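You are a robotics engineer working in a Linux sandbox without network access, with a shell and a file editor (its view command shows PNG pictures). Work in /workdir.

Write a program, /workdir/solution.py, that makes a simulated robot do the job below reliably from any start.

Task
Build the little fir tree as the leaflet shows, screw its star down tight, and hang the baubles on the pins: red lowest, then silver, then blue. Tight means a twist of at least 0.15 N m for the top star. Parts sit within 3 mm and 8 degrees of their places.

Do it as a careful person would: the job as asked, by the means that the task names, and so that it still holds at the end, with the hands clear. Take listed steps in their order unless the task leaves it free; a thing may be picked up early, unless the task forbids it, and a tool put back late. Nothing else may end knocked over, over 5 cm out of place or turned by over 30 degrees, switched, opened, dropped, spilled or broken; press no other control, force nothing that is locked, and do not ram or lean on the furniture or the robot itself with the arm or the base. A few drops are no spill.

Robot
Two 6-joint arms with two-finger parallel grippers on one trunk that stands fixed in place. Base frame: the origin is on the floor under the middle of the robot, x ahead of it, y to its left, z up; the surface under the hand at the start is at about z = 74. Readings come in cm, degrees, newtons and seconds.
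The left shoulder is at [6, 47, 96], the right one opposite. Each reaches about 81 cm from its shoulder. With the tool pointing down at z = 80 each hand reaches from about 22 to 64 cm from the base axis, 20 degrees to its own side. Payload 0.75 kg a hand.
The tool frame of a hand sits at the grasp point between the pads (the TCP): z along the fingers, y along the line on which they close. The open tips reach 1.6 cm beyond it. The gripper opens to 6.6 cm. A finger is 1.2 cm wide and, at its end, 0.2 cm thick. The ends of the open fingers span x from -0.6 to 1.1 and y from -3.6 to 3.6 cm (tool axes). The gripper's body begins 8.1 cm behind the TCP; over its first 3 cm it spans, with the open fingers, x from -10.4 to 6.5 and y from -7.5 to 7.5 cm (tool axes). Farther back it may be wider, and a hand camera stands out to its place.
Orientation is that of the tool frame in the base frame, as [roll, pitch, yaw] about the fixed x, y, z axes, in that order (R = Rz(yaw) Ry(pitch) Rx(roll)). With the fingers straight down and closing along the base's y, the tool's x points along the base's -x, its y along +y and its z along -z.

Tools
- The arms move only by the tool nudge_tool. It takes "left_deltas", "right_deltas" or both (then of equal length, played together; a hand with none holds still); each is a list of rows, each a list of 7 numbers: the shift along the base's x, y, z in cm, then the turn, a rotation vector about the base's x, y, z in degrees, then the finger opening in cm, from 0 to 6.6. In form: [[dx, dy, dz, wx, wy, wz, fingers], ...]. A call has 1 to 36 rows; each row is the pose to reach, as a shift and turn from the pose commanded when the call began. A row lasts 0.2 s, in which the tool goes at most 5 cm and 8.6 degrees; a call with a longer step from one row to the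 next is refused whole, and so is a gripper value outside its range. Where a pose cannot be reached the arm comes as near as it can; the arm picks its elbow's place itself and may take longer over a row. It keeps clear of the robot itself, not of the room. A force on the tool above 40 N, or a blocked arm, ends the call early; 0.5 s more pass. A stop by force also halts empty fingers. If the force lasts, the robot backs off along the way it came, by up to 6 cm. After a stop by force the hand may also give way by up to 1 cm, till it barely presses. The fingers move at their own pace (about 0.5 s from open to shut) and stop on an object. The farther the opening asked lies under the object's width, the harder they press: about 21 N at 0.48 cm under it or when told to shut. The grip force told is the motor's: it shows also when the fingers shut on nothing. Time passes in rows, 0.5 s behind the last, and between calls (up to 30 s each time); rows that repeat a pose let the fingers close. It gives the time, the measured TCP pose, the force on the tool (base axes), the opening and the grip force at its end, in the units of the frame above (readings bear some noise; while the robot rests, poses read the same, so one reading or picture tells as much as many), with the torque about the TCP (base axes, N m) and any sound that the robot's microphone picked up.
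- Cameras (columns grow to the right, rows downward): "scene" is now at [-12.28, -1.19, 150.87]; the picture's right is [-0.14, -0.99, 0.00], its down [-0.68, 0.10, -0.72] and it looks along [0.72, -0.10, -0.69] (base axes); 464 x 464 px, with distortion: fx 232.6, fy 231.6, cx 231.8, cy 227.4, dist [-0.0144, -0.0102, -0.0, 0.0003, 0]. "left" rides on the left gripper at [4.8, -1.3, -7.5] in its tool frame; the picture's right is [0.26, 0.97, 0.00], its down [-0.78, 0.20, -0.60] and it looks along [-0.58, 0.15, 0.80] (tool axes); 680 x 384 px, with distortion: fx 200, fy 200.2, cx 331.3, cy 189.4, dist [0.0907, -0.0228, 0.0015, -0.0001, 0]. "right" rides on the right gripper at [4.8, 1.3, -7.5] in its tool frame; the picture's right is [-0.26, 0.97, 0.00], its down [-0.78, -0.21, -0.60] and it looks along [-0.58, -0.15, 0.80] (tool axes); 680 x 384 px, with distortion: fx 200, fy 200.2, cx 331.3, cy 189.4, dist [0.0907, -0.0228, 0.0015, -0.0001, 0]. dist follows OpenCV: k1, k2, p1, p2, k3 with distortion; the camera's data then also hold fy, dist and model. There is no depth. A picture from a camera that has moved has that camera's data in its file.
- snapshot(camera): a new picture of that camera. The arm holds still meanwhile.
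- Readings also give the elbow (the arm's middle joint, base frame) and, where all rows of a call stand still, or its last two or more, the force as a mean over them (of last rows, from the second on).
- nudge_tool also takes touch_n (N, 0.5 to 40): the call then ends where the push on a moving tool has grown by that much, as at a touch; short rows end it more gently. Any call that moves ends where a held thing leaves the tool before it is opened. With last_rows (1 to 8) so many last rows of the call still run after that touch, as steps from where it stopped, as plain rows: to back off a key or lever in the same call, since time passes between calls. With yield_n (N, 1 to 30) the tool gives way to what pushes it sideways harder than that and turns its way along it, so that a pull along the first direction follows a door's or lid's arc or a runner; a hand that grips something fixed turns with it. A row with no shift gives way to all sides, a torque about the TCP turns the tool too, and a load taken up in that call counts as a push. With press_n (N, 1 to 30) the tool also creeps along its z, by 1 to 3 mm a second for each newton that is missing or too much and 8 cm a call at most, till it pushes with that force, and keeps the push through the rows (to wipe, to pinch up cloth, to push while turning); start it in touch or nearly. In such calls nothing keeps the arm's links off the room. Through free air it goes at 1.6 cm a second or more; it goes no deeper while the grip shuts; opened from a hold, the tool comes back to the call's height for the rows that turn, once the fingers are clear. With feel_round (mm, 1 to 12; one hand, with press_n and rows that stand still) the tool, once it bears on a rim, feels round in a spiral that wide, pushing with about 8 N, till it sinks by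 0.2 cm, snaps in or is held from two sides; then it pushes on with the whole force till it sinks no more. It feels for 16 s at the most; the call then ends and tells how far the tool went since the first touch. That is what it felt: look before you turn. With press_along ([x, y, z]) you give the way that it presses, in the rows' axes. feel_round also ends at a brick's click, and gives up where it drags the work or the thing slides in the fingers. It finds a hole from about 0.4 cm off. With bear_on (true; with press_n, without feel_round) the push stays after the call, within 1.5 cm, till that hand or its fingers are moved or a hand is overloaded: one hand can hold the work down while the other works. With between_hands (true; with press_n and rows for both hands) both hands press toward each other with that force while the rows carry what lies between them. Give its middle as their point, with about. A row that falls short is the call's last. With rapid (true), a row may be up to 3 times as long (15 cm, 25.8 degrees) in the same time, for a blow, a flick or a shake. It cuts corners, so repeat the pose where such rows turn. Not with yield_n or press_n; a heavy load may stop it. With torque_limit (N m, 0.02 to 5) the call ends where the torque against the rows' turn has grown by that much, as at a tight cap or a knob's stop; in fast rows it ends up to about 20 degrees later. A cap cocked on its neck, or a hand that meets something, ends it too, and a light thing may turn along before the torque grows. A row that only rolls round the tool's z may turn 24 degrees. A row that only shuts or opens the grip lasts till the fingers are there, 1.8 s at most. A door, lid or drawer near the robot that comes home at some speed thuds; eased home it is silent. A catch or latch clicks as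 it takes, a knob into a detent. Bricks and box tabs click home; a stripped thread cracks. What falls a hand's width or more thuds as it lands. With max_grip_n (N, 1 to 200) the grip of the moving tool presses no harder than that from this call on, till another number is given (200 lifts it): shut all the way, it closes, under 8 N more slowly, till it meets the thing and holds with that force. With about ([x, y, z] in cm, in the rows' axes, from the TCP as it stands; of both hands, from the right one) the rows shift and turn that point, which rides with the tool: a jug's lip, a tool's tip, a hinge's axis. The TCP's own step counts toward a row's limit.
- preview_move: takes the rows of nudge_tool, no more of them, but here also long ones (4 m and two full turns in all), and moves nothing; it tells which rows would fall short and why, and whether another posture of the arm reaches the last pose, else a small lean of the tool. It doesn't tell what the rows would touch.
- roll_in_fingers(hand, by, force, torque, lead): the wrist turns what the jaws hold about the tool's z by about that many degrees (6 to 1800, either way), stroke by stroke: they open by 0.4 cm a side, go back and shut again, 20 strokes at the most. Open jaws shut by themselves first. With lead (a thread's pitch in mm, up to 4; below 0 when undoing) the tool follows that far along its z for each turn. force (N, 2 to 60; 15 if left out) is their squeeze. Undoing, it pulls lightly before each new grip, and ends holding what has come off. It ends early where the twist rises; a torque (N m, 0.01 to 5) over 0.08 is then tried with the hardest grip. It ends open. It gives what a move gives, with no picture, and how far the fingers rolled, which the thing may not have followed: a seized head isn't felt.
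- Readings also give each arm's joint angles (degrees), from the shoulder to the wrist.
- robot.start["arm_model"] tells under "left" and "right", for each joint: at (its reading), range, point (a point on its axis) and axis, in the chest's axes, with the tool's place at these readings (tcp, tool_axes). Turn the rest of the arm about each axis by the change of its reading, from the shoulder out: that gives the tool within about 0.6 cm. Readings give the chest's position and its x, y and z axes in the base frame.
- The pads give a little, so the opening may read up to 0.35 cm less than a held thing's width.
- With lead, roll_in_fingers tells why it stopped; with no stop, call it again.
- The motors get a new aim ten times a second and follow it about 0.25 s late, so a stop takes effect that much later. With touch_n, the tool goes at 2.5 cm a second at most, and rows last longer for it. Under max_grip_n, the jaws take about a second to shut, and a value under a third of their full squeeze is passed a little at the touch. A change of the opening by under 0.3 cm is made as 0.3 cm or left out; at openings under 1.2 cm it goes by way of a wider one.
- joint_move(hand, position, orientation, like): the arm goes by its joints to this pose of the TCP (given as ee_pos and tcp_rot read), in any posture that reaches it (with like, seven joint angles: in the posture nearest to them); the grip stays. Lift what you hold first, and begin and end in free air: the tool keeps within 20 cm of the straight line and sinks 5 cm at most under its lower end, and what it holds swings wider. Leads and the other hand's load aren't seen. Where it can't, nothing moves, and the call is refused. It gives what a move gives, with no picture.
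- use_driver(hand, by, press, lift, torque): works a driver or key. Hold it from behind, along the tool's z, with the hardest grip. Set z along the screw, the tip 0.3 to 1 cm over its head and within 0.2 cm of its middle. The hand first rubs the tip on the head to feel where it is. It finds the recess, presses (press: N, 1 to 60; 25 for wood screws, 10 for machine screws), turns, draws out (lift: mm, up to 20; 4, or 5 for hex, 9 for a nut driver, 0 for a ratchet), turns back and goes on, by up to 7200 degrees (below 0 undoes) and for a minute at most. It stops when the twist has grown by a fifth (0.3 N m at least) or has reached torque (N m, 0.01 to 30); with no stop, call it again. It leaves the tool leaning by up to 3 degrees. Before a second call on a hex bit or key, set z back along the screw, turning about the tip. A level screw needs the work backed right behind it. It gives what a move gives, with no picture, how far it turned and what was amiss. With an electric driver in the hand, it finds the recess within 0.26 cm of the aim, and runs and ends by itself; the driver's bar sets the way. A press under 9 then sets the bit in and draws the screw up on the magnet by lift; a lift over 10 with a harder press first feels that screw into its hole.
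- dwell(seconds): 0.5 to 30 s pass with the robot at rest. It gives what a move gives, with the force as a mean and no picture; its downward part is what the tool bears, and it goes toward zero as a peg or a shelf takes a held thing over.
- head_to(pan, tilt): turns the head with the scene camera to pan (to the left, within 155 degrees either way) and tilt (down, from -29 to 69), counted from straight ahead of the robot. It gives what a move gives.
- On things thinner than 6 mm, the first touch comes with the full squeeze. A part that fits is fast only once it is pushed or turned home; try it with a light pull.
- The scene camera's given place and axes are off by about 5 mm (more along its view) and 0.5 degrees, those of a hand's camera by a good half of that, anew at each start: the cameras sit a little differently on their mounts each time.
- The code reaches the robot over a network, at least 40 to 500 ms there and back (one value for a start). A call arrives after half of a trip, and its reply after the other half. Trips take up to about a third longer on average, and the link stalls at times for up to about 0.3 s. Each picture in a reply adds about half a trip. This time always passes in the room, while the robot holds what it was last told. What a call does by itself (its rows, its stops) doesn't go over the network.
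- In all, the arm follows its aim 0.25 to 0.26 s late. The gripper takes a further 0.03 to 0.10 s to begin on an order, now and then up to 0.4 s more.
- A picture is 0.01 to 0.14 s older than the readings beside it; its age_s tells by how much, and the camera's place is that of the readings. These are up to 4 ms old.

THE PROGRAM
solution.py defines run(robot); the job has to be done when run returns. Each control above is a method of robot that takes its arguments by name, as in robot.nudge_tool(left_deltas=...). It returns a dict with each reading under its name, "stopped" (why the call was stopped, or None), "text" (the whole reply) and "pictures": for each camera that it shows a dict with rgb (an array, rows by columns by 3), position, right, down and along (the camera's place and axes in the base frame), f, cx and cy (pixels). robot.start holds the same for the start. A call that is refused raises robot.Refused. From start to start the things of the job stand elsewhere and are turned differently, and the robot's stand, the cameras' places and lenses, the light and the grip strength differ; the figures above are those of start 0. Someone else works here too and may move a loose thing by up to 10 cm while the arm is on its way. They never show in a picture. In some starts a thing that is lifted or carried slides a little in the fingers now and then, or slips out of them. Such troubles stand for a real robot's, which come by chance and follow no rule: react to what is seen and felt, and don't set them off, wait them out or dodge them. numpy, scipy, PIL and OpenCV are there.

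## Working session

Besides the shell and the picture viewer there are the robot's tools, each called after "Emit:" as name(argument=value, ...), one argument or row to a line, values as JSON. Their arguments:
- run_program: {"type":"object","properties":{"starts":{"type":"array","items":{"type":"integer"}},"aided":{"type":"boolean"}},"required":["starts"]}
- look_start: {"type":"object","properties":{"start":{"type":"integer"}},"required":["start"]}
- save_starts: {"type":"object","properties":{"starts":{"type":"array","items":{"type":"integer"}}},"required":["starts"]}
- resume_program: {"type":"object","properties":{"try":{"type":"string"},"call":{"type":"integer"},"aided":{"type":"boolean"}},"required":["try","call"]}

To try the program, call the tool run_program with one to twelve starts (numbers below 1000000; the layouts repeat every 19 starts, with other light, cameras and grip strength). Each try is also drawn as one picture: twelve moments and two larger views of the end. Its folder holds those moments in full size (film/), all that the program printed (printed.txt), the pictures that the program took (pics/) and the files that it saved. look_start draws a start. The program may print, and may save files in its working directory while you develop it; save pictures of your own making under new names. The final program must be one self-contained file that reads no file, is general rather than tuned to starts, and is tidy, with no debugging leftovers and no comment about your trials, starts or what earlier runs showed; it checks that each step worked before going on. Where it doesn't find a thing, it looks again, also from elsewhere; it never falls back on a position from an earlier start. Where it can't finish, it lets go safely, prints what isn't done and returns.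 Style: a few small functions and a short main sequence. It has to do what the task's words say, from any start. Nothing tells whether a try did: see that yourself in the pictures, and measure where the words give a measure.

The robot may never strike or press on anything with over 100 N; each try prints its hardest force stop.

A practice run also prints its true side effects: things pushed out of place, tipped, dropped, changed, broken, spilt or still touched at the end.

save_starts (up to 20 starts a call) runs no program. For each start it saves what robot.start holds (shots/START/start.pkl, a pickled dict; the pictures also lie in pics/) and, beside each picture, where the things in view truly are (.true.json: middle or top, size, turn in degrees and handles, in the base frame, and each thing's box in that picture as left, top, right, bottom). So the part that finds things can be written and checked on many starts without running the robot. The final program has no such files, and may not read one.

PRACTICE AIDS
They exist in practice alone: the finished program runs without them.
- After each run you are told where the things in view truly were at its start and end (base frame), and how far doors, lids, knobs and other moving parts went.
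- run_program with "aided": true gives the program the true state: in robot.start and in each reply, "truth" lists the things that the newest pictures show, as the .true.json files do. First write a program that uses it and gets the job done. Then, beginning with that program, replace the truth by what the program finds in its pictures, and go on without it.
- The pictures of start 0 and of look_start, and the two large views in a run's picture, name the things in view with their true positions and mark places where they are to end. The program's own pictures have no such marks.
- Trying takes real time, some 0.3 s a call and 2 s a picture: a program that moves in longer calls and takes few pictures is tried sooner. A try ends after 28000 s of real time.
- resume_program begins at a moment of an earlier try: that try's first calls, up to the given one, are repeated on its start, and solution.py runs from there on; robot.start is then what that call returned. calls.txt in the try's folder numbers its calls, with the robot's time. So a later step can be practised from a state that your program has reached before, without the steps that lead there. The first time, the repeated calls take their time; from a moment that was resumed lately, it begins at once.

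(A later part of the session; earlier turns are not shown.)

```bash
cd /workdir; cat w/src/80_job.py
```

```text
# ----------------------------------------------------------------- the job

def survey(room):
    """Calibrates the arms and finds the furniture and the parts."""
    for arm in room.arms:
        arm.jump(arm.rest)
    room.stand = Part(STAND, upright(spot_pot(room)))
    room.parts = [room.stand]
    room.solids += [block([0, 120], [-90, 90], [0, TABLE + 6]), Hull(np.r_[grid([57, 99], [-45, 45], [TABLE]), grid([73, 99], [-45, 45], [102])])]
    room.keep_out = with_radius(raised(room.stand.pose, 10, 13)[:, :3, 3], 8.0)
    views = sweep(room)
    for arm in room.arms:
        park(room, *room.arms)
        room.stand.put(upright(spot_pot(room)))
        room.keep_out = with_radius(raised(room.stand.pose, 9, 12, 15, 18)[:, :3, 3], 3.0)
        views += glances(room, arm, place(room.stand.pose) + 12 * Z, 4, 19.0, 42.0)
    park(room, *room.arms)
    calibrate(room.arms, views)
    for arm in room.arms:
        balance(arm, [view for view in views if view.arm is arm])
    room.solids, room.keep_out = list(FIXTURES), np.zeros((0, 4))
    map_furniture(room, views)
    refit_tree(room, views[-8:])
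    add_found(room, room.floor_near(0 * X, 99), views, POSSIBLE)
    LOG.views = views


def move_stand(room):
    """Sets the stand where both arms reach the whole tree."""
    stand, target = room.stand, WorkSpot(room, STAND)
    for part in room.on(None):
        if ball_gap(part.balls, with_radius(between(place(stand.pose), [36, 3, TABLE], 1.0), 7.5)) < 0:
            put_aside(room, part)
    find_tree(room, room.arms[1])
    stand.put(upright(place(stand.pose), target.YAW + wrap(heading(stand.pose[:3, 0]) - target.YAW, 90)))
    park(room, *room.arms)
    arm = min(room.arms, key=lambda arm: cost_of(plan_move, room, arm, stand, target)[1])
    views = look_at_tree(room, arm)
    take(room, arm, stand, STAND.grip, plan_move(room, arm, stand, target)[0], views)
    try:
        arm.line(shift(2.5 * Z) @ arm.pose_at(arm.goal), step=1.2)
        arm.line(*plan_way(room, arm, stand, target)[0] @ inverse(stand.seat), step=1.0)
    finally:
        let_go(stand, target, None)
        stand.put(upright([*place(stand.pose)[:2], TABLE], heading(stand.pose[:3, 0])))
    room.spot = place(stand.pose)
    look_at_tree(room, arm)
    if room.stand_astray():
        raise Trouble('the stand is not where it was set')


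def sink(part, pose, enough):
    """Lowers the part towards this pose, wiggling it where it catches; tells whether it got below the height `enough`."""
    arm, phase = part.base, np.linspace(0, 4 * np.pi, 17)
    swing = np.c_[np.cos(phase), np.sin(phase), np.zeros((17, 3)), 20 * np.sin(1.5 * phase)]
    arm.line(pose @ inverse(part.seat), step=0.4)
    for size in (0.1, 0.18, 0.26, 0.34):
        if part.pose[2, 3] > enough:
            if part.pose[2, 3] - part.kind.rise < TABLE + POST - 0.4:
                arm.grip(0, force=6)    # a light grip lets the part line up with the post
            arm.line(*moved(pose, size * swing) @ inverse(part.seat), pose @ inverse(part.seat))
    return part.pose[2, 3] < enough


def slide_on(room, target):
    """Fetches the next part and slides it down the post."""
    part = fetch(room, target)
    arm = part.base
    look_at_tree(room, arm)
    way = present(room, part, target)
    top, end = way[0, 2, 3] - 1.5, way[-1, 2, 3]
    shoulder = top - (STUD - POST) - 1.2
    stops = top - 1.2, *np.linspace(shoulder, min(shoulder, end), 1 + int(max(shoulder - end + 2.4, 0) / 2.5))
    with way_back(arm, way[0] @ inverse(part.seat)):
        for stop in stops:
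            if not sink(part, shift((stop - end) * Z) @ way[-1], max(stop + 0.6, top - target.entry + 0.25)):
                break
        if part.pose[2, 3] > top - 0.6 or length((place(part.pose) - place(room.stand.pose))[:2]) > 0.55:
            raise Trouble(f'the {part.kind.name} does not go onto the post')
    arm.line(arm.pose)
    let_go(part, target, room.stand)


def height_on_post(room, target, views):
    """Finds the part on the post; returns how far above its seat it is, or None if it isn't there."""
    part, seat = target.part, place(room.stand.pose @ target.seat)
    poses = raised(shift(seat - place(part.pose)) @ part.pose, *np.arange(0, target.entry, 0.15))
    pose = poses[np.argmax(part.kind.shown(poses, views, 1) + 0.05 * (np.arange(len(poses)) == 0))]
    part.put(fit(part.kind.shape, pose, views, (0.2, 0.2, 0.3, 3, 3, 5), reach=0.3), room.stand)
    return part.pose[2, 3] - seat[2] if part.kind.shown(part.pose, views) > 0.33 else None


def stack(room, target):
    """Puts the next part on the post and checks its seat."""
    if not target.part:
        if room.stand_astray() and len(room.stacked) < 6 and not room.held():
            with contextlib.suppress(Trouble):
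                move_stand(room)
        slide_on(room, target)
    part, arm = target.part, target.arm
    views = glances(room, arm, place(room.stand.pose @ target.seat), rise=35.0)
    height = height_on_post(room, target, views)
    if height is None or height > 0.3:
        views = find_tree(room, arm) + glances(room, arm, place(room.stand.pose @ target.seat), rise=35.0)
        height = height_on_post(room, target, views)
    if height is None:
        target.part = None
        search_round(room, part)
        raise Trouble(f'the {part.kind.name} is not on the post')
    if height > 0.3:
        take(room, arm, part, target.grip, target.grasp, views)
        target.part = None
        arm.line(shift((target.entry + 1.5 - height) * Z) @ arm.pose_at(arm.goal), step=0.8)
        raise Trouble(f'the {part.kind.name} stuck on the post')
    part.seat = upright(place(target.seat), heading(part.seat[:3, 0]))
    room.stacked.append(part)


# ---------------------------------------------------------------- the star

TIGHT_TWIST = 0.21      # N m as read, which includes the wrist's own friction
LAST_ROLL = 150


def start_star(room, target):
    """Fetches the star, dabs it about until the stud is in its hole, and gives it a first turn."""
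    star = fetch(room, target)
    arm = star.base
    look_at_tree(room, arm, STUD - 1)
    present(room, star, target)
    views = second_opinion(room, star, place(room.stand.pose) + (STUD + 1) * Z, rise=15.0)
    if views:
        refit_tree(room, views)
    tip = upright(place(room.stand.pose) + (STUD + STAR_FOOT) * Z, heading(star.pose[:3, 0]))
    grasp = inverse(star.seat)
    with way_back(arm, arm.pose):
        for offset in np.r_[[0 * X], circle(0.13, 0, 6), [0 * X], circle(0.26, 0, 12)]:
            arm.line(*raised(shift(offset) @ tip, 0.5, 0.2, -0.75) @ grasp, step=0.25)
            if star.pose[2, 3] < tip[2, 3] - 0.35:
                break
            arm.line(shift(offset + 0.5 * Z) @ tip @ grasp, step=0.4)
        else:
            raise Trouble('the star does not go onto the stud')
    try:
        arm.line(*upright([*place(star.pose)[:2], tip[2, 3] - 1.25], heading(tip[:3, 0]) + target.TURNS) @ grasp)
        arm.line(arm.pose)
    finally:
        let_go(star, target, room.stand)


def look_at_star(room, star):
    """Finds the star on the tree with the nearer arm. Returns that arm, its views, and the star's height above its seat or None."""
    for _ in range(2):
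        arm = min(room.arms, key=lambda arm: length(arm.shoulder - place(star.pose)))
        park(room, arm.partner)
        views = look_at_tree(room, arm, STUD)
        seat = place(room.stand.pose) + (POT + 2 * sum(kind.rise for kind in STACK) + STAR_FOOT) * Z
        poses = raised(upright(seat, np.arange(0, 180, 4)), 0, 0.25, 0.5).reshape(-1, 4, 4)
        pose = fit(STAR.shape, poses[STAR.shown(poses, views, 1).argmax()], views, (0.2, 0.2, 0.3, 1, 1, 5), reach=0.3)
        LOG.score = STAR.shown(pose, views)
        if STAR.shown(pose, views) > 0.35:
            star.put(upright(place(pose), heading(pose[:3, 0])), room.stand)
            return arm, views, pose[2, 3] - seat[2]
    return arm, views, None


def screw(arm, star):
    """Turns the held star down, half a turn at a time, until it resists. Pressing keeps the stand from turning too soon."""
    axis, grasp = shift(place(star.pose)), shift(-place(star.pose)) @ arm.pose
    start, end = 0.0, arm.roll(arm.pose) - LAST_ROLL

    def turned(yaw, press=0.0):
        return shift(-press * Z) @ axis @ spin(2, yaw) @ grasp

    def resists(yaw):
        arm.line(turned(yaw, 1.0))
        return arm.torque[2] > TIGHT_TWIST

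    for _ in range(14):
        for yaw in np.linspace(start, end, int((start - end) / 20) + 2):
            if resists(yaw) and resists(yaw - 8):
                return
        axis, start = shift(-0.05 * Z) @ axis, end + 180
        arm.line(turned(end), step=0.5)
        arm.grip(OPEN)
        arm.line(*turned(np.linspace(end, start, 7)))
        close_on(arm, star, BY_PLATE)
    raise Trouble('the star does not get tight')


@contextlib.contextmanager
def holding_star(room, target, arm, views):
    """Holds the star that is on the tree, with the wrist ready for a clockwise turn."""
    star, grasps = target.part, BY_PLATE.grasps(np.array([[0, 0, 0, 0.5], [0.5, 0, 0, 0.5]]))
    take(room, arm, star, BY_PLATE, grasps[np.abs(arm.roll(star.pose @ grasps) + 70).argmin()], views)
    try:
        yield
        arm.line(arm.pose)
    finally:
        let_go(star, target, room.stand)


def crown(room, target):
    """Screws the star down tight and checks its seat."""
    if not target.part:
        start_star(room, target)
    star = target.part
    arm, views, height = look_at_star(room, star)
    if height is None:
        target.part = None
        search_round(room, star)
        raise Trouble('the star is not on the stud')
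    with holding_star(room, target, arm, views):
        screw(arm, star)
    height = look_at_star(room, star)[2]
    if height is None or height > 0.25:
        raise Trouble('the star is not down on the top bough')


def turn_tree(room, top, degrees):
    """Turns the whole tree clockwise by its tight star."""
    while degrees > 10:
        arm, views, _ = look_at_star(room, top.part)
        with holding_star(room, top, arm, views):
            axis, before = shift(place(top.part.pose)), room.stand.pose
            stroke = min(degrees, LAST_ROLL - arm.roll(arm.pose))
            arm.line(*axis @ spin(2, np.linspace(0, -stroke, 12)) @ inverse(axis) @ arm.pose, step=0.8)
            room.stand.put(before @ spin(2, -stroke))
        look_at_tree(room, arm, 13, 20.0, 50.0)
        degrees -= stroke


# ------------------------------------------------------------- the baubles

def refit_pin(room, target, views):
    """Corrects the tree's pose from views of the target's pin; tells whether they show it."""
    bough = target.bough
    shape = bough.kind.shape[length(carry(bough.pose, bough.kind.shape[:, :3]) - place(target.root)) < 5]
    shifts = shift(grid(*3 * [np.linspace(-0.5, 0.5, 5)]))
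    guess = best_of(shape, shifts[:, None] @ bough.pose @ spin(2, np.arange(-12, 12.1, 1.5)), views, 1)
    pose = fit(shape, guess, views, (0.3, 0.3, 0.3, 0.3, 0.3, 2), reach=0.25)
    LOG.score = evidence(shape, pose, views)[0]
    found = evidence(shape, pose, views)[0] > 0.37
    if found:
        room.stand.put(pose @ inverse(bough.seat))
    return found


def look_at_pin(room, arm, target, count=2, drop=0.0):
    """Measures the pin's place with the arm that is to work on it; returns the views."""
    for _ in range(2):
        views = glances(room, arm, place(target.root) - drop * Z, count, rise=35.0)
        if refit_pin(room, target, views):
            return views
        find_tree(room, arm)
    raise Trouble('the pin is not to be seen')


def easiest_turn(room, target):
    """Chooses the pin; returns by how much the tree should turn so that the next bauble is easily hung there."""
    part = loose_parts(room, target.kind)[0]
    arm, start, options = nearer_arm(room, place(part.pose)), room.stand.pose, []
    target.choose_end(arm)
    facing = heading(target.root[:3, 0]) - heading(arm.shoulder - place(start))
    for degrees in np.r_[0, np.sort((facing + np.array([-55, -10, 30])) % 360)]:
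        room.stand.put(start @ spin(2, -degrees))
        options.append((cost_of(plan_move, room, arm, part, target)[1] + 0.3 * (degrees > 0), degrees))
        if options[-1][0] < 1.2:
            break
    room.stand.put(start)
    return min(options)[1]


def check_ring(room, part, target, views):
    """Measures ring and pin anew, if possible with the free hand too; returns the ring's place counted from the pin's root."""
    more = second_opinion(room, part, place(part.pose @ shift(RING * Z)), rise=35.0)
    if more:
        refit_pin(room, target, views + more)
    else:
        feel(part.base, part)
    return place(inverse(target.root) @ part.pose @ shift(RING * Z))


def hang_on(room, target, top):
    """Fetches a bauble and slips its ring over the pin."""
    if not room.held():
        turn_tree(room, top, easiest_turn(room, target))
    part = fetch(room, target)
    arm = part.base
    views = look_at_pin(room, arm, target)
    present(room, part, target)
    check_ring(room, part, target, views)
    way = approach(room, part, target)
    with way_back(arm, arm.pose):
        arm.line(*way[:3] @ inverse(part.seat), step=0.4)
        ring = check_ring(room, part, target, views)
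        if abs(ring[0] - 0.7) > 0.6 or length(ring[1:]) > 0.7:
            raise Trouble(f'the ring of the {part.kind.name} missed the pin')
        arm.line(shift(target.root[:3, :3] @ (target.WAY[-1] - ring)) @ arm.pose, step=0.4)
    let_go(part, target, room.stand)


def hangs(room, target, views):
    """Tells whether the views show the target's bauble hanging from its pin."""
    part = target.part
    below = upright(carry(target.root, 0.3 * X[None])[0] - (RING + 0.5) * Z, heading(target.root[:3, 0]))
    part.put(search(part.kind, below, views, (0.5, 0.5, 0.3, 6, 6, 25)), room.stand)
    LOG.score = merit(part.kind, part.pose, views)
    return merit(part.kind, part.pose, views) > 0.2


def decorate(room, target, top):
    """Hangs a bauble on the pin, if it has none, and checks that it is there."""
    if not target.part:
        hang_on(room, target, top)
    arm = nearer_arm(room, place(target.root))
    park(room, arm.partner)
    if not any(hangs(room, target, look_at_pin(room, arm, target, count, drop=1.2)) for count in (2, 4)):
        part, target.part = target.part, None
        search_round(room, part)
        raise Trouble(f'the {target.kind.name} does not hang on its pin')


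# ------------------------------------------------------- the main sequence

def recover(room, afresh):
    """Searches for what has slipped out of the fingers; to start afresh, lays down what they still hold."""
    part = room.held()
    if part:
        part.base.grip(0)
        if part.base.width < 0.3:
            part.base.grip(OPEN)
            part.put(part.pose)
            search_round(room, part)
        elif afresh:
            lay_down(room, part)


def attempt(room, step, *arguments, tries=12):
    """Does a step of the job, again if need be; tells whether it worked."""
    for failures in range(tries):
        try:
            if failures:
                recover(room, afresh=failures % 3 == 0)
            step(room, *arguments)
            return True
        except (Trouble, ValueError, room.robot.Refused) as trouble:
            print(trouble)
    return False


def stand_back(room):
    """Lays down what the hands still hold and takes them clear."""
    recover(room, afresh=True)
    park(room, *room.arms)


def job(room):
    """The steps in their order, each as its words, its function and that function's arguments."""
    top, pins = OnStud(room, STAR), [OnPin(room, tier) for tier in (0, 0, 1, 1, 2, 2)]
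    return [('find the parts', survey), ('set the stand within reach', move_stand),
            *[(f'put the {kind.name} on the post', stack, OnPost(room, level)) for level, kind in enumerate(STACK)],
            ('screw the star down', crown, top),
            *[(f'hang a {pin.kind.name}', decorate, pin, top) for pin in pins],
            *[(f'check a {pin.kind.name}', decorate, pin, top) for pin in pins]]


def run(robot):
    room = Room(robot)
    steps = job(room)
    while steps and attempt(room, *steps[0][1:]):
        steps.pop(0)
    attempt(room, stand_back, tries=3)
    print('Not done: ' + ', '.join(step[0] for step in steps) if steps else 'The tree is built and decorated.')
```

```bash
cd /workdir; awk '$1>=560' runs/028_start62/log.txt | cut -c1-170 | grep -v "^$" | head -150
```

```text
564 1329s closed star left 0.72 [0.21 0.23 0.02]
576 1347s screwed 75 tq [-0.03 -0.04  0.34] [ 0.13  0.06  0.93 -0.61 -0.39  2.53]
577 1348s let go star left lag [-0.01 -0.01  0.  ] f [-0.6  1.4 -0.1] 
583 1361s tree True [0.22 0.24 0.46] [34.86  5.32 74.  ] -113.2 [ -0.68   0.37   0.01 -83.67]
583 1361s star height -0.04 0.68 [ 0.05  0.1  21.51]
583 1361s MARK 13 crown star cpu 197
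583 1361s plan red bauble right cost 0.67 pitch 51
588 1380s refit red bauble True 0.64 [ 46.31 -37.02  76.19] [ 0.01 -0.03  0.06 -0.15 -0.15 -3.14]
588 1380s plan red bauble right cost 0.44 pitch 56
592 1392s closed red bauble right 2.42 [ 0.04 -0.14 -0.03]
594 1394s held red bauble 1 0.53 [-0.14  0.   -0.03  2.16 -3.19 -1.79]
594 1394s way cost 0.00
598 1402s held red bauble 2 0.54 [-0.07 -0.    0.01 -1.3  -3.8  -0.56]
598 1402s bough True 0.59 [ 0.29 -0.18  0.18  0.01 -0.01 -1.16]
598 1402s way cost 0.00
600 1406s held red bauble 1 0.56 [ 0.02 -0.    0.03 -0.24  2.67  1.25]
607 1423s held red bauble 3 0.54 [-0.04 -0.    0.02 -0.46  1.94  2.59]
607 1423s cross [0. 0. 0.] 0.51
608 1431s bough True 0.70 [-0.21  0.19 -0.05  0.02 -0.01  1.46]
608 1431s ring [ 4.01 -0.21 -0.03]
608 1431s way cost 0.00
615 1444s held red bauble 3 0.58 [-0.05 -0.   -0.05  0.71 -3.   -2.51]
615 1444s cross [0. 0. 0.] 0.32
616 1449s bough True 0.69 [-0.01  0.04 -0.02 -0.    0.    0.05]
616 1449s ring [ 1.21  0.06 -0.01]
617 1450s let go red bauble right lag [ 0.04 -0.15  0.1 ] f [-1.2 -1.8  1.1] [ 0.84  0.09 -0.2 ]
623 1461s bough True 0.64 [ 0.26 -0.   -0.   -0.    0.   -1.29]
623 1461s hangs True 0.60 [-0.09 -0.07 -0.4 ]
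623 1461s MARK 14 decorate red bauble cpu 207
623 1461s plan red bauble right cost 1.97 pitch 77
623 1461s plan red bauble right cost 1.99 pitch 45
623 1461s plan red bauble right cost 1.98 pitch 82
628 1482s tree True [0.45 0.45 0.45] [35.03  5.22 73.94] -114.5 [-0.16 -0.15 -0.18 -0.38]
628 1482s star height 0.01 0.67 [ 0.01 -0.03 21.56]
633 1498s closed star left 0.72 [-0.04  0.02  0.16]
636 1510s let go star left lag [ 0. -0. -0.] f [ 3.6 -3.6  4.1] 
642 1521s tree True [0.33 0.22 0.51] [34.65  5.36 74.03] 124.2 [-0.38  0.14  0.09  9.02]
642 1521s turned by 122 asked 130
647 1539s refit red bauble True 0.61 [ 64.76 -34.41  75.56] [  0.04  -0.18   0.02 103.68  41.55 -70.82]
647 1539s plan red bauble right cost 1.53 pitch 78
651 1551s closed red bauble right 2.42 [ 0.07  0.18 -0.06]
653 1553s held red bauble 1 0.50 [ -0.24  -0.02   0.33  -7.01  13.07 -30.17]
653 1553s way cost 0.83
657 1561s held red bauble 2 0.60 [ 0.07 -0.   -0.07  0.    0.    0.  ]
657 1561s bough True 0.76 [-0.05  0.03  0.08 -0.01 -0.01 -0.29]
657 1561s way cost 0.82
659 1568s held red bauble 1 0.50 [ 0.    0.    0.03  0.   -0.   -0.  ]
665 1581s held red bauble 3 0.56 [  0.03   0.03  -0.03 -11.1  -21.5   -9.57]
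665 1581s cross [0. 0. 0.] 0.55
666 1588s bough True 0.79 [-0.01  0.01 -0.02  0.01  0.    0.12]
666 1588s ring [ 4.56 -0.42  0.24]
666 1588s way cost 0.30
673 1605s held red bauble 3 0.33 [ 0.11 -0.   -0.02 -0.35 -1.12  3.52]
673 1605s cross [0. 0. 0.] 0.31
674 1613s bough True 0.81 [ 0.04  0.05 -0.04  0.02  0.01 -0.33]
674 1613s ring [ 0.89  0.06 -0.12]
675 1614s let go red bauble right lag [-0.07 -0.14 -0.26] f [ 0.6  0.7 -0.6] [ 0.67 -0.13 -0.54]
681 1629s bough True 0.69 [ 0.    0.01 -0.2   0.    0.    1.17]
681 1629s hangs False 0.01 [ 0.37  1.14 -0.01]
690 1658s bough True 0.72 [-0.31 -0.18  0.3   0.01  0.01 -0.66]
690 1658s hangs False 0.00 [ 0.11 -0.03 -0.46]
701 1687s found 18 [('red bauble', [36.1, -7.9, 75.3])]
701 1687s PRINT the red bauble does not hang on its pin
701 1687s plan red bauble right cost 0.99 pitch 51
705 1695s refit red bauble True 0.64 [36.01 -8.12 75.37] [-0.05 -0.19  0.08 47.36 11.31 11.06]
705 1695s plan red bauble right cost 0.95 pitch 67
710 1711s closed red bauble right 2.42 [-0.04  0.15  0.05]
712 1713s held red bauble 1 0.50 [ -0.15   0.01   0.08 -10.62  15.7   -2.07]
712 1713s way cost 0.18
716 1723s held red bauble 2 0.51 [-0.04  0.    0.1   1.18 -1.84 -0.53]
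716 1723s bough True 0.71 [ 0.26  0.03 -0.03  0.    0.01 -0.19]
716 1723s way cost 0.18
719 1738s held red bauble 1 0.47 [ 0.09 -0.   -0.09 -2.18 -3.04  0.46]
725 1751s held red bauble 3 0.58 [-0.23  0.05  0.01 24.42 -7.95 -1.83]
725 1751s cross [0. 0. 0.] 0.52
726 1759s bough True 0.73 [-0.03  0.03  0.01  0.01  0.01  0.03]
726 1759s ring [ 4.19  0.27 -0.39]
726 1759s way cost 0.56
733 1773s held red bauble 3 0.48 [ 0.36 -0.02  0.03 -0.24 -0.62 -0.58]
733 1773s cross [0. 0. 0.] 0.52
734 1781s bough True 0.73 [ 0.02  0.03 -0.01  0.    0.   -0.15]
734 1781s ring [0.6  0.21 0.21]
735 1782s let go red bauble right lag [-0.08  0.06 -0.03] f [-0.7  0.1  0.8] [ 0.61 -0.03 -0.24]
742 1798s bough True 0.65 [-0.24 -0.05  0.05 -0.01 -0.01 -0.07]
742 1798s hangs True 0.50 [ 0.42  0.25 -0.54]
742 1798s MARK 15 decorate red bauble cpu 240
742 1798s plan silver bauble right cost 0.86 pitch 56
746 1807s refit silver bauble True 0.59 [ 54.92 -24.34  76.14] [ 0.04  0.01  0.02  0.18  0.97 -0.64]
746 1807s plan silver bauble right cost 0.63 pitch 37
750 1821s closed silver bauble right 2.42 [ 0.03 -0.05 -0.17]
752 1822s held silver bauble 1 0.53 [-0.11 -0.   -0.06  0.27 -1.3  -0.96]
752 1822s way cost 0.04
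756 1834s held silver bauble 2 0.64 [ 0.07 -0.   -0.06  0.57  2.12 -0.05]
756 1834s bough True 0.54 [ 0.4   0.01 -0.08  0.01 -0.01 -1.63]
756 1834s way cost 0.04
758 1841s held silver bauble 1 0.45 [-0.01 -0.01 -0.01 -0.41 -2.03  1.06]
765 1858s held silver bauble 3 0.42 [-0.17  0.    0.04 -2.94  0.8   2.69]
765 1858s cross [0. 0. 0.] 0.48
767 1869s bough True 0.66 [-0.26  0.23  0.02 -0.    0.    2.97]
767 1869s ring [ 3.79 -0.44  0.14]
767 1869s way cost 0.04
774 1884s held silver bauble 3 0.47 [-0.03 -0.01  0.06  0.93 -0.11 -1.13]
774 1884s cross [0. 0. 0.] 0.48
775 1894s bough True 0.64 [-0.   -0.03  0.02 -0.    0.   -0.15]
775 1894s ring [ 0.92 -0.01 -0.13]
776 1895s let go silver bauble right lag [ 0.    0.05 -0.  ] f [-0.4 -0.8  0.8] [ 0.68 -0.04 -0.24]
782 1906s bough True 0.63 [ 0.29 -0.47 -0.01  0.   -0.01 -4.17]
782 1906s hangs True 0.43 [ 0.02  0.28 -0.3 ]
782 1906s MARK 16 decorate silver bauble cpu 251
782 1906s plan silver bauble right cost 2.32 pitch 66
782 1906s plan silver bauble right cost 2.40 pitch 76
782 1906s plan silver bauble right cost 1.73 pitch 76
787 1928s tree True [0.48 0.47 0.49] [34.68  5.41 74.03] 122.6 [-0.08  0.34 -0.09  1.73]
787 1928s star height -0.02 0.69 [-0.01  0.01 21.53]
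791 1943s closed star left 0.72 [-0.08  0.11 -0.12]
794 1958s let go star left lag [ 0.01 -0.01 -0.  ] f [ 1.3 -0.6 -0.3] 
800 1969s tree True [0.44 0.45 0.53] [34.67  5.73 74.  ] -52.7 [-0.02  0.32 -0.03  3.87]
800 1969s turned by 174 asked 179
805 1985s refit silver bauble True 0.46 [ 64.29 -26.17  75.45] [ -0.05  -0.19   0.18 -28.58 -16.84  12.02]
805 1985s plan silver bauble right cost 1.40 pitch 62
810 2005s closed silver bauble right 2.42 [-0.03  0.11 -0.14]
812 2007s held silver bauble 1 0.54 [-0.03 -0.   -0.04  0.58  3.    2.8 ]
812 2007s way cost 0.69
816 2018s held silver bauble 2 0.52 [-0.09  0.    0.08 -1.8   1.53 -1.86]
816 2018s bough True 0.61 [-0.28  0.49  0.05 -0.    0.01  2.8 ]
816 2018s way cost 0.72
818 2027s held silver bauble 1 0.53 [ 0.03  0.   -0.07  0.49 -0.23  2.06]
824 2037s held silver bauble 3 0.53 [ 0.08  0.   -0.02 -1.37 -1.25  3.4 ]
824 2037s cross [0. 0. 0.] 0.59
825 2042s bough True 0.66 [ 0.23 -0.43  0.01 -0.01  0.   -3.05]
825 2042s ring [ 3.7   0.11 -0.08]
825 2042s way cost 0.76
832 2057s held silver bauble 3 0.41 [ 0.06  0.   -0.14  1.46 -2.02 -0.88]
832 2057s cross [0. 0. 0.] 0.43
833 2065s bough True 0.69 [-0.04 -0.08  0.05 -0.    0.    0.05]
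833 2065s ring [ 0.84 -0.01 -0.07]
834 2066s let go silver bauble right lag [-0.02 -0.07  0.02] f [-1.8 -1.8  1.5] [ 0.77  0.04 -0.26]
840 2078s bough True 0.76 [ 0.16 -0.18 -0.02 -0.   -0.   -1.14]
840 2078s hangs True 0.35 [ 0.24  0.21 -0.47]
840 2078s MARK 17 decorate silver bauble cpu 272
840 2078s plan blue bauble right cost 1.15 pitch 56
844 2087s refit blue bauble True 0.64 [ 39.08 -25.56  76.08] [ -0.07  -0.01  -0.   178.4   10.29 -11.74]
844 2087s plan blue bauble right cost 0.83 pitch 69
848 2099s closed blue bauble right 2.42 [ 0.1   0.01 -0.02]
850 2101s held blue bauble 1 0.63 [ 0.07  0.    0.02  1.51 -2.23 -1.57]
850 2101s way cost 0.16
854 2110s held blue bauble 2 0.63 [ 0.03 -0.    0.04 -1.76 -0.84  0.25]
854 2110s bough True 0.65 [-0.03  0.24  0.03 -0.01 -0.01 -1.12]
854 2110s way cost 0.11
856 2113s held blue bauble 1 0.50 [ 0.19 -0.   -0.13  1.35  3.69  0.4 ]
```

```bash
cd /workdir; cat w/src/60_plans.py; cat w/src/40_kinds.py
```

```text
# ---------------------------------------------------------------- planning
# A way of doing something is made from a row of numbers between 0 and 1, and the search
# keeps the row whose poses leave most room. Poses come as [step along the way, row, 4, 4].

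TIGHT, WIDE, HOVER = 0.4, 2.0, 6.0


@dataclass
class Stage:
    """Straight moves of one arm through these tool poses, each of which should keep its margin."""
    arm: Arm
    poses: np.ndarray
    opening: float
    obstacles: np.ndarray
    margins: tuple
    loaded: bool = False


def ease(room, stages, cost, bound):
    """For each row the least share of any margin that it keeps. Only the most promising are tried in full."""
    score = np.minimum(bound, 1.5) + np.zeros(len(cost))
    for stage in stages:
        leaps = np.abs(np.diff(stage.arm.solve(stage.poses), axis=0)).max((0, 2), initial=0)
        lowest = (stage.poses[..., 2, :3] @ hand_points(stage.opening).T).min(-1) + stage.poses[..., 2, 3]
        score = np.min([score, stage.arm.slack(stage.poses).min(0) / 6, (90 - leaps) / 10, (lowest.min(0) - TABLE) / TIGHT], 0)
    tried = np.union1d(np.argsort(cost - score)[:150], np.flatnonzero(score > 0.6)[:200])
    result = score - 100
    for stage in stages:
        for poses, margin in zip(stage.poses, stage.margins):
            gaps = room.gap(stage.arm, poses[tried], stage.opening, stage.obstacles, stage.loaded)
            score[tried] = np.minimum(score[tried], gaps / margin)
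    result[tried] = score[tried]
    return result


def choose(room, design, size, what, count=4000):
    """The best result of `design`, and its cost. `design` turns rows into (stages, cost, bound on ease, results)."""
    for _ in range(3):
        u = RANDOM.random((count, size))
        for scatter in (0.06, 0.04, 0.02, 0.01, 0):
            stages, cost, bound, results = design(u)
            cost = cost + np.zeros(len(u))
            eases = ease(room, stages, cost, bound)
            order = np.argsort(cost - np.minimum(3 * eases - 1.4, np.minimum(eases, 0.75 + 0.25 * eases)))[:10]
            u = np.clip(np.r_[u[order], np.tile(u[order], (8, 1)) + RANDOM.normal(size=(80, size)) * scatter], 0, 0.9999)
        if eases[order[0]] > 0.45:
            return results[..., order[0], :, :], cost[order[0]] + max(0, 1 - eases[order[0]])
    raise Trouble(f'no room to {what}')


def backed(poses, *distances):
    return np.array([poses @ shift(-distance * Z) for distance in distances])


def raised(poses, *heights):
    return np.array([shift(np.multiply.outer(height, Z)) @ poses for height in heights])


def taking(room, arm, part, grip, grasps):
    """The stages, the cost and the bound on ease of picking the part up with these grasps."""
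    tool = part.pose @ grasps
    stages = [Stage(arm, backed(tool, HOVER, 1.5, 0), grip.opening, room.obstacles(arm), (1.2, TIGHT, TIGHT)),
              Stage(arm, raised(tool, 0, 5), grip.width, room.obstacles(arm, [part]), (TIGHT, 1.2))]
    depth = (inverse(grasps) @ [0, 0, grip.anchor, 1])[:, 2]
    cost = 0.5 * depth + 0.6 * np.abs(tool[:, 2, 1])
    return stages, cost, (hand_gap(grasps, grip.width, part.kind.balls) + 0.5) / TIGHT


def blindness(arm, part, grasps):
    """A cost for grasps that show the hand's own camera a bough edge-on, or hide a bauble's ring from it."""
    if part.kind in BOUGHS:
        return np.maximum(0.5 - np.abs(unit(place(grasps @ arm.mount))[:, 2]), 0)
    if part.kind not in BAUBLES:
        return 0.0
    sight = unit(place(grasps @ arm.mount) - RING * Z)
    line = with_radius(RING * Z + np.linspace(0.5, 6, 8)[:, None] * sight[:, None], 0.7)
    free = np.minimum(hand_gap(grasps, part.kind.grip.width, line), ball_gap(line, part.kind.balls[:1]))
    return 0.5 * np.clip(-free, 0, 1)


def leaving(room, arm, part, target, tool):
    """The stages of bringing the part to its target along these tool poses, letting go and backing off."""
    opening, obstacles = target.grip.opening, np.r_[room.obstacles(skip=[part]), arm.partner.balls(arm.partner.rest)]
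    return [Stage(arm, tool, target.grip.width, obstacles, (1.2,) + (TIGHT,) * (len(tool) - 1)),
            Stage(arm, backed(tool[-1], 0, 2.5, target.retreat), opening, obstacles, (TIGHT, TIGHT, 1.5))]


class Target:
    """Where a part is to go. `ways` makes its poses from the hover to the release, their cost and a bound on their ease."""
    size, grip, retreat = 0, None, 7.0

    def __init__(self, room, kind):
        self.room, self.kind, self.grip = room, kind, self.grip or kind.grip
        self.part = self.arm = self.grasp = None    # what was let go there, by which arm, and from which grasp


class OnPost(Target):
    """The seat of the stack's part number `level`."""
    size = 3

    def __init__(self, room, level):
        super().__init__(room, STACK[level])
        height = POT + 2 * sum(kind.rise for kind in STACK[:level]) + self.kind.rise
        self.seat = upright(height * Z, 90 * (level // 2 % 2))
        self.entry = STUD + self.kind.rise - height

    def ways(self, u):
        if self.kind in BOUGHS:
            turned = spin(2, 180 * np.floor(2 * u[:, 0]))
        else:
            turned = spin(2, 360 * u[:, 0]) @ spin(0, 180 * np.floor(2 * u[:, 1]))
        drop = np.minimum(0.1 + 3 * u[:, 2], self.entry - 2.8).clip(0.1)
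        return raised(self.room.stand.pose @ self.seat @ turned, self.entry + 1.5, (self.entry + drop) / 2, drop), 0.25 * drop, 9


class OnStud(Target):
    """The star's place on the tip of the stud, with room for its first turn."""
    size, grip, retreat = 1, BY_PLATE, 3.5
    TURNS = np.linspace(0, -300, 6)

    def ways(self, u):
        start = upright(place(self.room.stand.pose) + (STUD + STAR_FOOT) * Z, 360 * u[:, 0])
        return np.r_[raised(start, 1.5), start @ spin(2, self.TURNS[:, None])], 0, 9


class OnPin(Target):
    """The pin at one `end` (0 or 180 degrees) of a bough."""
    size = 4
    WAY = np.array([[4, 0, 0], [2.2, 0, 0], [0.75, 0, 0], [0.7, 0, -0.25]])     # of the ring, counted from the pin's root

    def __init__(self, room, tier):
        super().__init__(room, BAUBLES[tier])
        self.tier, self.end = tier, 0

    def choose_end(self, arm):
        """Takes the free pin that is nearest to the arm."""
        hung = [part for part in self.room.on(self.room.stand) if part.kind is self.kind]
        self.end = 0
        along = self.root[:3, 0] * [1, 1, 0]
        towards = place(self.bough.pose) - place(hung[0].pose) if hung else arm.shoulder - place(self.bough.pose)
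        self.end = 0 if along @ towards > 0 else 180

    @property
    def bough(self):
        return next(part for part in self.room.parts if part.kind is BOUGHS[self.tier])

    @property
    def root(self):
        """The pose at the pin's root, with x along the pin."""
        return self.bough.pose @ spin(2, self.end) @ shift([self.bough.kind.reach + 0.1, 0, -0.07]) @ spin(1, -PIN_SLOPE)

    def ways(self, u):
        swing, twist, tip = (2 * u[:, :3] - 1).T * [[60], [35], [22]]
        hanging = spin(0, swing) @ spin(1, tip) @ spin(2, twist + 180 * np.floor(2 * u[:, 3])) @ shift(-RING * Z)
        way = self.root @ shift(self.WAY)[:, None] @ hanging
        return way, (swing / 70) ** 2 + (twist / 45) ** 2 + 0.3 * ((tip - 10) / 30) ** 2, 9


class OnTable(Target):
    """A free, flat spot away from the tree and the boughs' rests, where a part can be laid, if possible as it last lay."""
    size = 5

    def __init__(self, room, part):
        super().__init__(room, part.kind)
        self.load, self.lying = part, shift(-place(part.lay)) @ part.lay
        self.grip = ASKEW if part.kind in BOUGHS else self.grip

    def ways(self, u):
        room, tilt = self.room, (2 * u[:, 3:] - 1) ** 3 * (30 if self.kind in BOUGHS else 150)
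        lying = spin(2, 360 * u[:, 2]) @ turn(np.c_[tilt, 0 * u[:, 0]]) @ self.lying
        lowest = (lying[:, 2, :3] @ self.kind.balls[:, :3].T - self.kind.balls[:, 3]).min(1)
        spots = room.floor(np.c_[room.front + 8 + 26 * u[:, 0], 96 * u[:, 1] - 48, u[:, 0]])
        pose = shift(spots + np.outer(0.2 - lowest, Z)) @ lying
        reach = self.kind.reach + 2.5
        around = carry(pose, grid([-reach, -reach / 2, 0, reach / 2, reach], [-2.5, 2.5], [-2.5, 2.5]))
        flat = (np.ptp(room.floor(around)[..., 2], axis=1) < 0.1) & (around[..., 0].min(1) > room.front + 3)
        flat &= room.steps[0].gap(spots - 0.5 * Z) > 0
        apart = ball_gap(with_radius(around, 0.0), room.obstacles(skip=[self.load]))
        return raised(pose, 4, 0), length(tilt) / 60, np.minimum(apart / 2, length((spots - place(room.stand.pose))[:, :2]) - 16) - 9 * ~flat


class WorkSpot(Target):
    """A place on the table where both arms reach the whole tree and one comes straight down on its top."""
    size, YAW = 2, -30

    def ways(self, u):
        room, (left, right) = self.room, self.room.arms
        spots = np.c_[room.front + 6.5 + 20 * u[:, 0], 30 * u[:, 1] - 12, np.full(len(u), TABLE)]
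        boards = np.min([step.gap(spots) for step in room.steps], 0)
        loose = ball_gap(with_radius(spots[:, None], 0.0), room.obstacles(skip=[room.stand, *room.stacked]))
        cost = 0.08 * length(spots - right.shoulder) + 0.15 * np.maximum(36 - spots[:, 0], 0) + 0.2 * np.maximum(10 - loose, 0)
        bound = np.minimum(boards - 5.7, 53.5 - length((spots - left.shoulder)[:, :2]))
        start = room.stand.lay
        way = [upright(spots + share * (place(start) - spots), self.YAW + share * (heading(start[:3, 0]) - self.YAW)) for share in (0.75, 0.5, 0.25, 0)]
        return np.r_[raised(np.array(way), 2.5)[0], way[-1:]], cost, bound


def plan_move(room, arm, part, target):
    """A grasp that both picks the part up and brings it to its target."""
    def design(u):
        grasps, (way, price, limit) = target.grip.grasps(u), target.ways(u[:, 4:])
        stages, cost, bound = taking(room, arm, part, target.grip, grasps)
        cost += price + blindness(arm, part, grasps)
        return stages + leaving(room, arm, part, target, way @ grasps), cost, np.minimum(bound, limit), grasps
    return choose(room, design, 4 + target.size, f'move the {part.kind.name}', count=12000)


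def plan_way(room, arm, part, target):
    """The way to the target for a part as it sits in the hand, and its cost."""
    def design(u):
        way, cost, bound = target.ways(u)
        return leaving(room, arm, part, target, way @ inverse(part.seat)), cost, bound, way
    return choose(room, design, target.size, f'place the {part.kind.name}', count=1500)


def plan_second_grasp(room, arm, part, first, target, here=False):
    """A grasp for the target that can be made while the other hand holds the part with the grasp `first`, maybe just `here`."""
    grip, holder = target.grip, with_radius(carry(first, hand_points(part.kind.grip.width)), 0.0)
    opened = with_radius(carry(first, hand_points(part.kind.grip.opening)), 0.0)

    def design(u):
        grasps, (way, cost, bound) = grip.grasps(u), target.ways(u[:, 4:])
        gaps = [hand_gap(grasps, grip.width, part.kind.balls) + 0.7, hand_gap(grasps, grip.opening, part.kind.balls),
                hand_gap(grasps, grip.width, opened), hand_gap(grasps, grip.width, holder)]
        gaps += [hand_gap(poses, grip.opening, holder) for poses in backed(grasps, 0, 2)]
        gaps.append(hand_gap(grasps, grip.width, carry_balls(first @ shift(-2 * Z) @ inverse(first), opened)))
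        stages = leaving(room, arm, part, target, way @ grasps)
        if here:
            stages.append(Stage(arm, backed(part.pose @ grasps, HOVER, 0), grip.opening, room.obstacles(arm), (1.0, 0.1)))
        return stages, cost + blindness(arm, part, grasps), np.minimum(np.min(gaps, 0) / TIGHT, bound), grasps
    return choose(room, design, 4 + target.size, f'take the {part.kind.name} over', count=3000)[0]


def plan_meeting(room, part, giver, first, second):
    """A pose of the part at which one hand can give it and the other can take it."""
    obstacles = room.obstacles(skip=[part])

    def design(u):
        poses = shift([28, -20, 84] + u[:, :3] * [26, 40, 30]) @ pointing(360 * u[:, 3], 180 * u[:, 4] - 90, 360 * u[:, 5])
        holds = ((giver, poses @ first), (giver.partner, poses @ second))
        stages = [Stage(arm, backed(tool, 0, HOVER), 4.0, obstacles, (2 * WIDE, WIDE)) for arm, tool in holds]
        one, two = (arm.links(tool) for arm, tool in holds)
        apart = length(one[:, :, None, :3] - two[:, None, :, :3]).min((1, 2)) - 8
        return stages, 0.02 * (poses[:, 2, 3] - 84), apart / 8, poses
    return choose(room, design, 6, f'hand the {part.kind.name} over', count=12000)[0]


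def plan_pick(room, arm, part, liking=np.zeros(3)):
    """Any grasp that picks the part up; `liking` favours some directions of the tool."""
    def design(u):
        grasps = part.kind.grip.grasps(u)
        stages, cost, bound = taking(room, arm, part, part.kind.grip, grasps)
        return stages, grasps[:, :3, 2] @ liking + cost, bound, grasps
    return choose(room, design, 4, f'pick the {part.kind.name} up', count=12000)[0]


def plan_handover(room, giver, part, target):
    """A grasp to pick the part up with, from which the other hand can take it to its target."""
    for _ in range(6):
        with contextlib.suppress(Trouble):
            first = plan_pick(room, giver, part, RANDOM.normal(size=3) * 0.4)
            plan_meeting(room, part, giver, first, plan_second_grasp(room, giver.partner, part, first, target))
            return first
    raise Trouble(f'no way to hand the {part.kind.name} over')


def plan_look(room, arm, point, distance, rise, earlier):
    """A tool pose whose camera has a free view down on the point, from another side than the earlier views."""
    obstacles = room.obstacles(arm)
    screens = obstacles[(length(obstacles[:, :3] - point) > 2.2) & (length(obstacles[:, :3] - point) < distance)]

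    def design(u):
        further = u[:, 5] ** 3
        aims = shift(point) @ pointing(360 * u[:, 0], rise + 50 * u[:, 1] - 25, 360 * u[:, 2]) @ shift(-np.outer(distance * (1 + further), Z))
        tool = aims @ spin(1, 10 + 22 * u[:, 3]) @ spin(0, 70 * u[:, 4] - 35) @ shift(-place(arm.mount))
        shares = np.linspace(0.3, 0.85, 6)
        sight = place(aims)[:, None] + shares[:, None] * (point - place(aims))[:, None]
        cone = with_radius(sight, 1.8 * shares)
        free = np.min([ball_gap(cone, screens), hand_gap(tool, arm.width, cone),
                       ball_gap(with_radius(carry(inverse(tool), sight), 1.8 * shares), room.load(arm))], 0)
        line = with_radius(point + np.linspace(1.4, 7, 8)[:, None] * unit(place(aims) - point)[:, None], 0.5)
        hidden = -np.minimum(ball_gap(line, screens[screens[:, 3] > 1]), hand_gap(arm.partner.pose, arm.partner.width, line))
        cost = np.abs(arm.solve(tool) - arm.goal).max(-1) / 250 + length(u[:, [1, 3, 4]] - 0.5) ** 2 + 3 * further
        cost += np.maximum(-free, 0) + 2 * np.maximum(hidden, 0)
        cost += sum(np.maximum(50 - angle(place(aims) - point, view.eye - point), 0) / 25 for view in earlier)
        return [Stage(arm, tool[None], arm.width, obstacles, (WIDE,), loaded=True)], cost, 9, tool
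    return choose(room, design, 6, 'look', count=8000)[0]


# ------------------------------------------------------------------- parts

TABLE, BOARD = 74.0, 74.8
POT, POST, STUD = 4.0, 18.2, 19.8
STAR_FOOT, RING, PIN_SLOPE = 2.75, 2.4, 20
WIRE, DARK, GOLD, GREEN = range(4)


@dataclass(eq=False)
class Grip:
    """A way to take a part: across its axis at the height `anchor`, from one of so many sides, within these angles."""
    width: float
    anchor: float = 0.0
    sides: int = 360
    pitches: tuple = (0, 360)
    rolls: tuple = (0, 0)
    leans: tuple = (0, 0)
    depths: tuple = (0.3, 1.25)
    pad: float = 0.28
    dip: float = 0.0            # how much deeper the fingers go than planned, at the risk of a light touch

    @property
    def opening(self):
        return self.width + 1.3

    def grasps(self, u):
        """Tool poses in the part's frame, from rows of four numbers between 0 and 1."""
        side = 360 / self.sides * np.floor(self.sides * u[:, 0])
        pitch, roll, lean, depth = (np.interp(u[:, k], [0, 1], span)
                                    for k, span in ((1, self.pitches), (2, self.rolls), (2, self.leans), (3, self.depths)))
        return shift(self.anchor * Z) @ pointing(side, pitch, roll) @ spin(0, lean) @ shift(-self.pad * X - depth[:, None] * Z)


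@dataclass(eq=False)
class Kind:
    """A sort of part, with z along the way it stands on the tree."""
    name: str
    tint: tuple                 # its colour as log(red / green), log(blue / green)
    shape: np.ndarray           # its edges
    blob: np.ndarray            # edges that look alike however it lies
    core: np.ndarray            # points that show its colour
    balls: np.ndarray           # balls that cover it
    tilts: tuple                # the ways it may lie
    heights: tuple              # how high its origin may lie above the floor
    grip: Grip
    rise: float = 0.0           # how far it reaches below its origin when upright
    marks: np.ndarray = None
    reach: float = 0.0          # a bough's half length

    def shown(self, poses, views, blur=0):
        """How well its edges and marks show at each pose."""
        score = evidence(self.shape, poses, views, blur)[0]
        return score if self.marks is None else 0.65 * score + 0.35 * staining(self.marks, poses, views)

    def likeness(self, tints):
        return np.exp(-(length(tints - self.tint) / (0.17 + 0.3 * length(self.tint))) ** 2)


def stand_kind():
    square = mirrored([[0.444, 0.444]])
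    post = [edges(between([x, y, 5], [x, y, POST], 0.8), Z, np.sign(x) * X, np.sign(y) * Y) for x, y in square]
    pot = rim(5.85, POT - 0.08, 0, 90, 40)
    top = [contour(square, POST, 1, 0.3), rod(18.8 * Z, 19.6 * Z, 0.28, 0.15), rim(0.2, STUD, 90, 45, 8)]
    balls = np.r_[with_radius(between(POT * Z, STUD * Z, 0.8), 0.6), with_radius(circle(4.9, 3, 24), 1.1),
                  with_radius(np.r_[circle(3.1, 2.5, 12), circle(1.2, 2.5, 4)], 1.6)]
    return Kind('stand', (0.84, 0.03), np.concatenate([pot] + post + top), pot, circle(4, POT, 8), balls, (0,), (0,),
                Grip(0.89, anchor=14.5, sides=4, pitches=(45, 90), depths=(0, 0.3)))


def sleeve_kind():
    ends = [np.r_[rim(0.65, 1.3 * s, 90 * s, 90 * s, 16), rim(1.5, 1.3 * s, 90 * s, 0, 24)] for s in (1, -1)]
    balls = with_radius(np.r_[circle(0.9, 0.7, 8), circle(0.9, -0.7, 8)], 0.75)
    return Kind('sleeve', (0.33, -0.22), np.concatenate([rod(-1.3 * Z, 1.3 * Z, 1.5)] + ends), ball(1.65),
                circle(1, 0, 4), balls, (0, 30, 90), (1.3, 1.7, 2.1), Grip(3.0), 1.3)


def bead_kind():
    ends = [np.r_[rim(0.65, 0.9 * s, 90 * s, 90 * s, 16, 1.5), rim(0.95, 0.9 * s, 90 * s, 40 * s, weight=0.6),
                  rim(1.25, 0.485 * s, 40 * s, 0, weight=0.8)] for s in (1, -1)]
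    return Kind('bead', (0.25, -0.32), np.concatenate([rod(-0.48 * Z, 0.48 * Z, 1.25)] + ends), ball(1.25),
                circle(0.9, 0, 4), with_radius(circle(0.4, 0, 6), 0.9), (0, 45, 90), (0.9, 1.3, 1.7), Grip(2.5), 0.9,
                np.concatenate([marks(circle(0.35, 0.9 * s, 5), DARK, s * Z) for s in (1, -1)]))


def bough_kind(name, reach, pinned):
    widths = np.array([[1.4, 1.5], [0.6 * reach, 1.26], [reach, 0.6]])
    snow = [[0.8 * reach, 0], [0.714 * reach, -0.84], [reach - 0.15, -0.5], [reach - 0.15, 0.5], [0.714 * reach, 0.84]]
    end = contour(snow, 0.5, 1, 0.4, walls=False)
    along = np.linspace(0.5 - reach, reach - 0.5, int(2 * reach))
    inset = np.interp(np.abs(along), *widths.T) - 0.55
    balls = with_radius(np.concatenate([np.c_[along, side * inset, 0 * along] for side in (-1, 1)]), 0.62)
    if pinned:
        pin = [reach + 0.2, 0, -0.04], [reach + 1.7, 0, 0.5]
        end = np.r_[end, rod(*pin, 0.135, 0.4)]
        balls = np.r_[balls, with_radius(np.r_[between(*pin, 0.4), between(*pin, 0.4) * [-1, 1, 1]], 0.25)]
    hole = contour(mirrored([[0.47, 0.47]]), 0.5, 1, 0.25, walls=False)
    shape = np.r_[slab(mirrored(widths), -0.5, 0.5, 0.8), hole, end, posed(end, spin(2, 180))]
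    return Kind(name, (-0.4, -0.22), shape, rim(0.52, 0.5, 90, 90, 16), circle(1, 0.3, 6), balls, (0, 18), (0.5, 0.9, 1.3, 1.7, 2.1),
                Grip(3.0, sides=2, pitches=(30, 150), depths=(0.7, 1.6)), 0.5, reach=reach)


def star_kind():
    corners = circle(1, 0, 20)[(5 + 2 * np.arange(10)) % 20, :2] * np.tile([[2.3], [1.15]], (5, 1))
    plate = posed(slab(corners, -0.4, 0.4, 0.38), spin(0, 90))
    plate = plate[(plate[:, 2] > -1) | (np.abs(plate[:, 0]) > 1.22)]
    collar = np.r_[rim(1.2, 0, -90, 0, 24), rim(1.2, 1.2, 0, 45, 24, 0.6), rod(0.1 * Z, 1.1 * Z, 1.2), rim(0.31, 0, -90, -90, 10)]
    points = np.c_[corners[::2, 0], np.zeros(5), corners[::2, 1]]
    balls = np.r_[with_radius(0.85 * points, 0.45), with_radius(0.4 * points, 0.7), with_radius(circle(0.6, -2.15, 6), 0.7)]
    return Kind('star', (0.2, -0.9), np.r_[plate, posed(collar, shift(-STAR_FOOT * Z))], None,
                0.4 * points, balls, (0, 90, 92, 102), (0.7, 1.2, 1.7), Grip(2.6, anchor=-2.2, depths=(0.5, 1.55)), STAR_FOOT,
                marks(np.r_[0.7 * points, circle(0.8, -2.3, 5)], GOLD))


def bauble_kind(colour, tint):
    spokes = circle(1, 0, 20)[:, ::-1]
    ring = RING * Z + 0.75 * spokes
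    fitting = np.concatenate([rod(1.3 * Z, 1.6 * Z, 0.375, 0.15)] + [edges(ring, np.cross(X, spokes), radius=r) for r in (0.09, -0.09)])
    fitting[:, 6:12] = np.tile(shadowed(fitting[:, :3], 1.29), 2)
    shape = np.r_[ball(1.29), rim(0.375, 1.6, 90, 0, 10), fitting]
    balls = np.r_[[[0, 0, 0, 1.3]], with_radius(RING * Z + circle(0.65, 0, 8)[:, ::-1], 0.25)]
    return Kind(colour + ' bauble', tint, shape, ball(1.29), circle(0.8, 0, 4), balls, (0, 80, 112, 140), (1.3, 1.7, 2.1),
                Grip(2.6, rolls=(0, 360)), 1.3, marks(ring, WIRE, shadowed(ring, 1.29)))


STAND, SLEEVE, BEAD, STAR = stand_kind(), sleeve_kind(), bead_kind(), star_kind()
BOUGHS = [bough_kind('longest bough', 10.5, True), bough_kind('long bough', 8.9, True), bough_kind('medium bough', 7.3, True),
          bough_kind('short bough', 5.5, False), bough_kind('shortest bough', 3.7, False)]
BAUBLES = [bauble_kind('red', (1.9, 0.2)), bauble_kind('silver', (0.07, -0.02)), bauble_kind('blue', (-0.86, 0.54))]
STACK = [SLEEVE, BOUGHS[0], BEAD, BOUGHS[1], BEAD, BOUGHS[2], BEAD, BOUGHS[3], BEAD, BOUGHS[4]]
KIT = [*BOUGHS, STAR, *2 * BAUBLES, *4 * [BEAD], SLEEVE]
ASKEW = Grip(3.0, sides=2, pitches=(60, 120), leans=(-12, 12), depths=(1.0, 2.1), dip=0.5)
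BY_PLATE = Grip(0.8, anchor=0.3, sides=2, pitches=(90, 90), depths=(0.5, 0.7), pad=0.0)
```

```bash
cd /workdir; awk '$1>=856' runs/028_start62/log.txt | cut -c1-170 | grep -E "ring|let go|hangs|turned|MARK"
```

```text
863 2135s ring [ 3.91 -0.14 -0.1 ]
871 2159s ring [ 0.93 -0.08 -0.14]
872 2160s let go blue bauble right lag [-0.01  0.01 -0.05] f [-2.2 -1.7  0.6] [ 0.67  0.   -0.3 ]
879 2179s hangs True 0.43 [-0.2   0.09 -0.48]
879 2179s MARK 18 decorate blue bauble cpu 285
903 2248s ring [4.03 0.1  0.18]
911 2270s ring [0.9  0.12 0.16]
912 2272s let go blue bauble right lag [-0.05  0.09  0.24] f [0.5 0.1 1. ] [ 0.87 -0.01 -0.06]
919 2292s hangs True 0.45 [ 0.18 -0.08 -0.42]
919 2292s MARK 19 decorate blue bauble cpu 295
924 2307s hangs True 0.56 [-0.1  -0.22 -0.31]
924 2307s MARK 20 decorate red bauble cpu 296
929 2324s hangs True 0.54 [ 0.15  0.   -0.39]
929 2324s MARK 21 decorate red bauble cpu 298
933 2337s hangs True 0.57 [-0.1   0.05 -0.35]
933 2337s MARK 22 decorate silver bauble cpu 300
938 2353s hangs True 0.43 [ 0.14  0.14 -0.4 ]
938 2353s MARK 23 decorate silver bauble cpu 301
942 2362s hangs True 0.55 [-0.11 -0.13 -0.34]
942 2362s MARK 24 decorate blue bauble cpu 302
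947 2379s hangs True 0.48 [ 0.22 -0.11 -0.35]
947 2379s MARK 25 decorate blue bauble cpu 303
```

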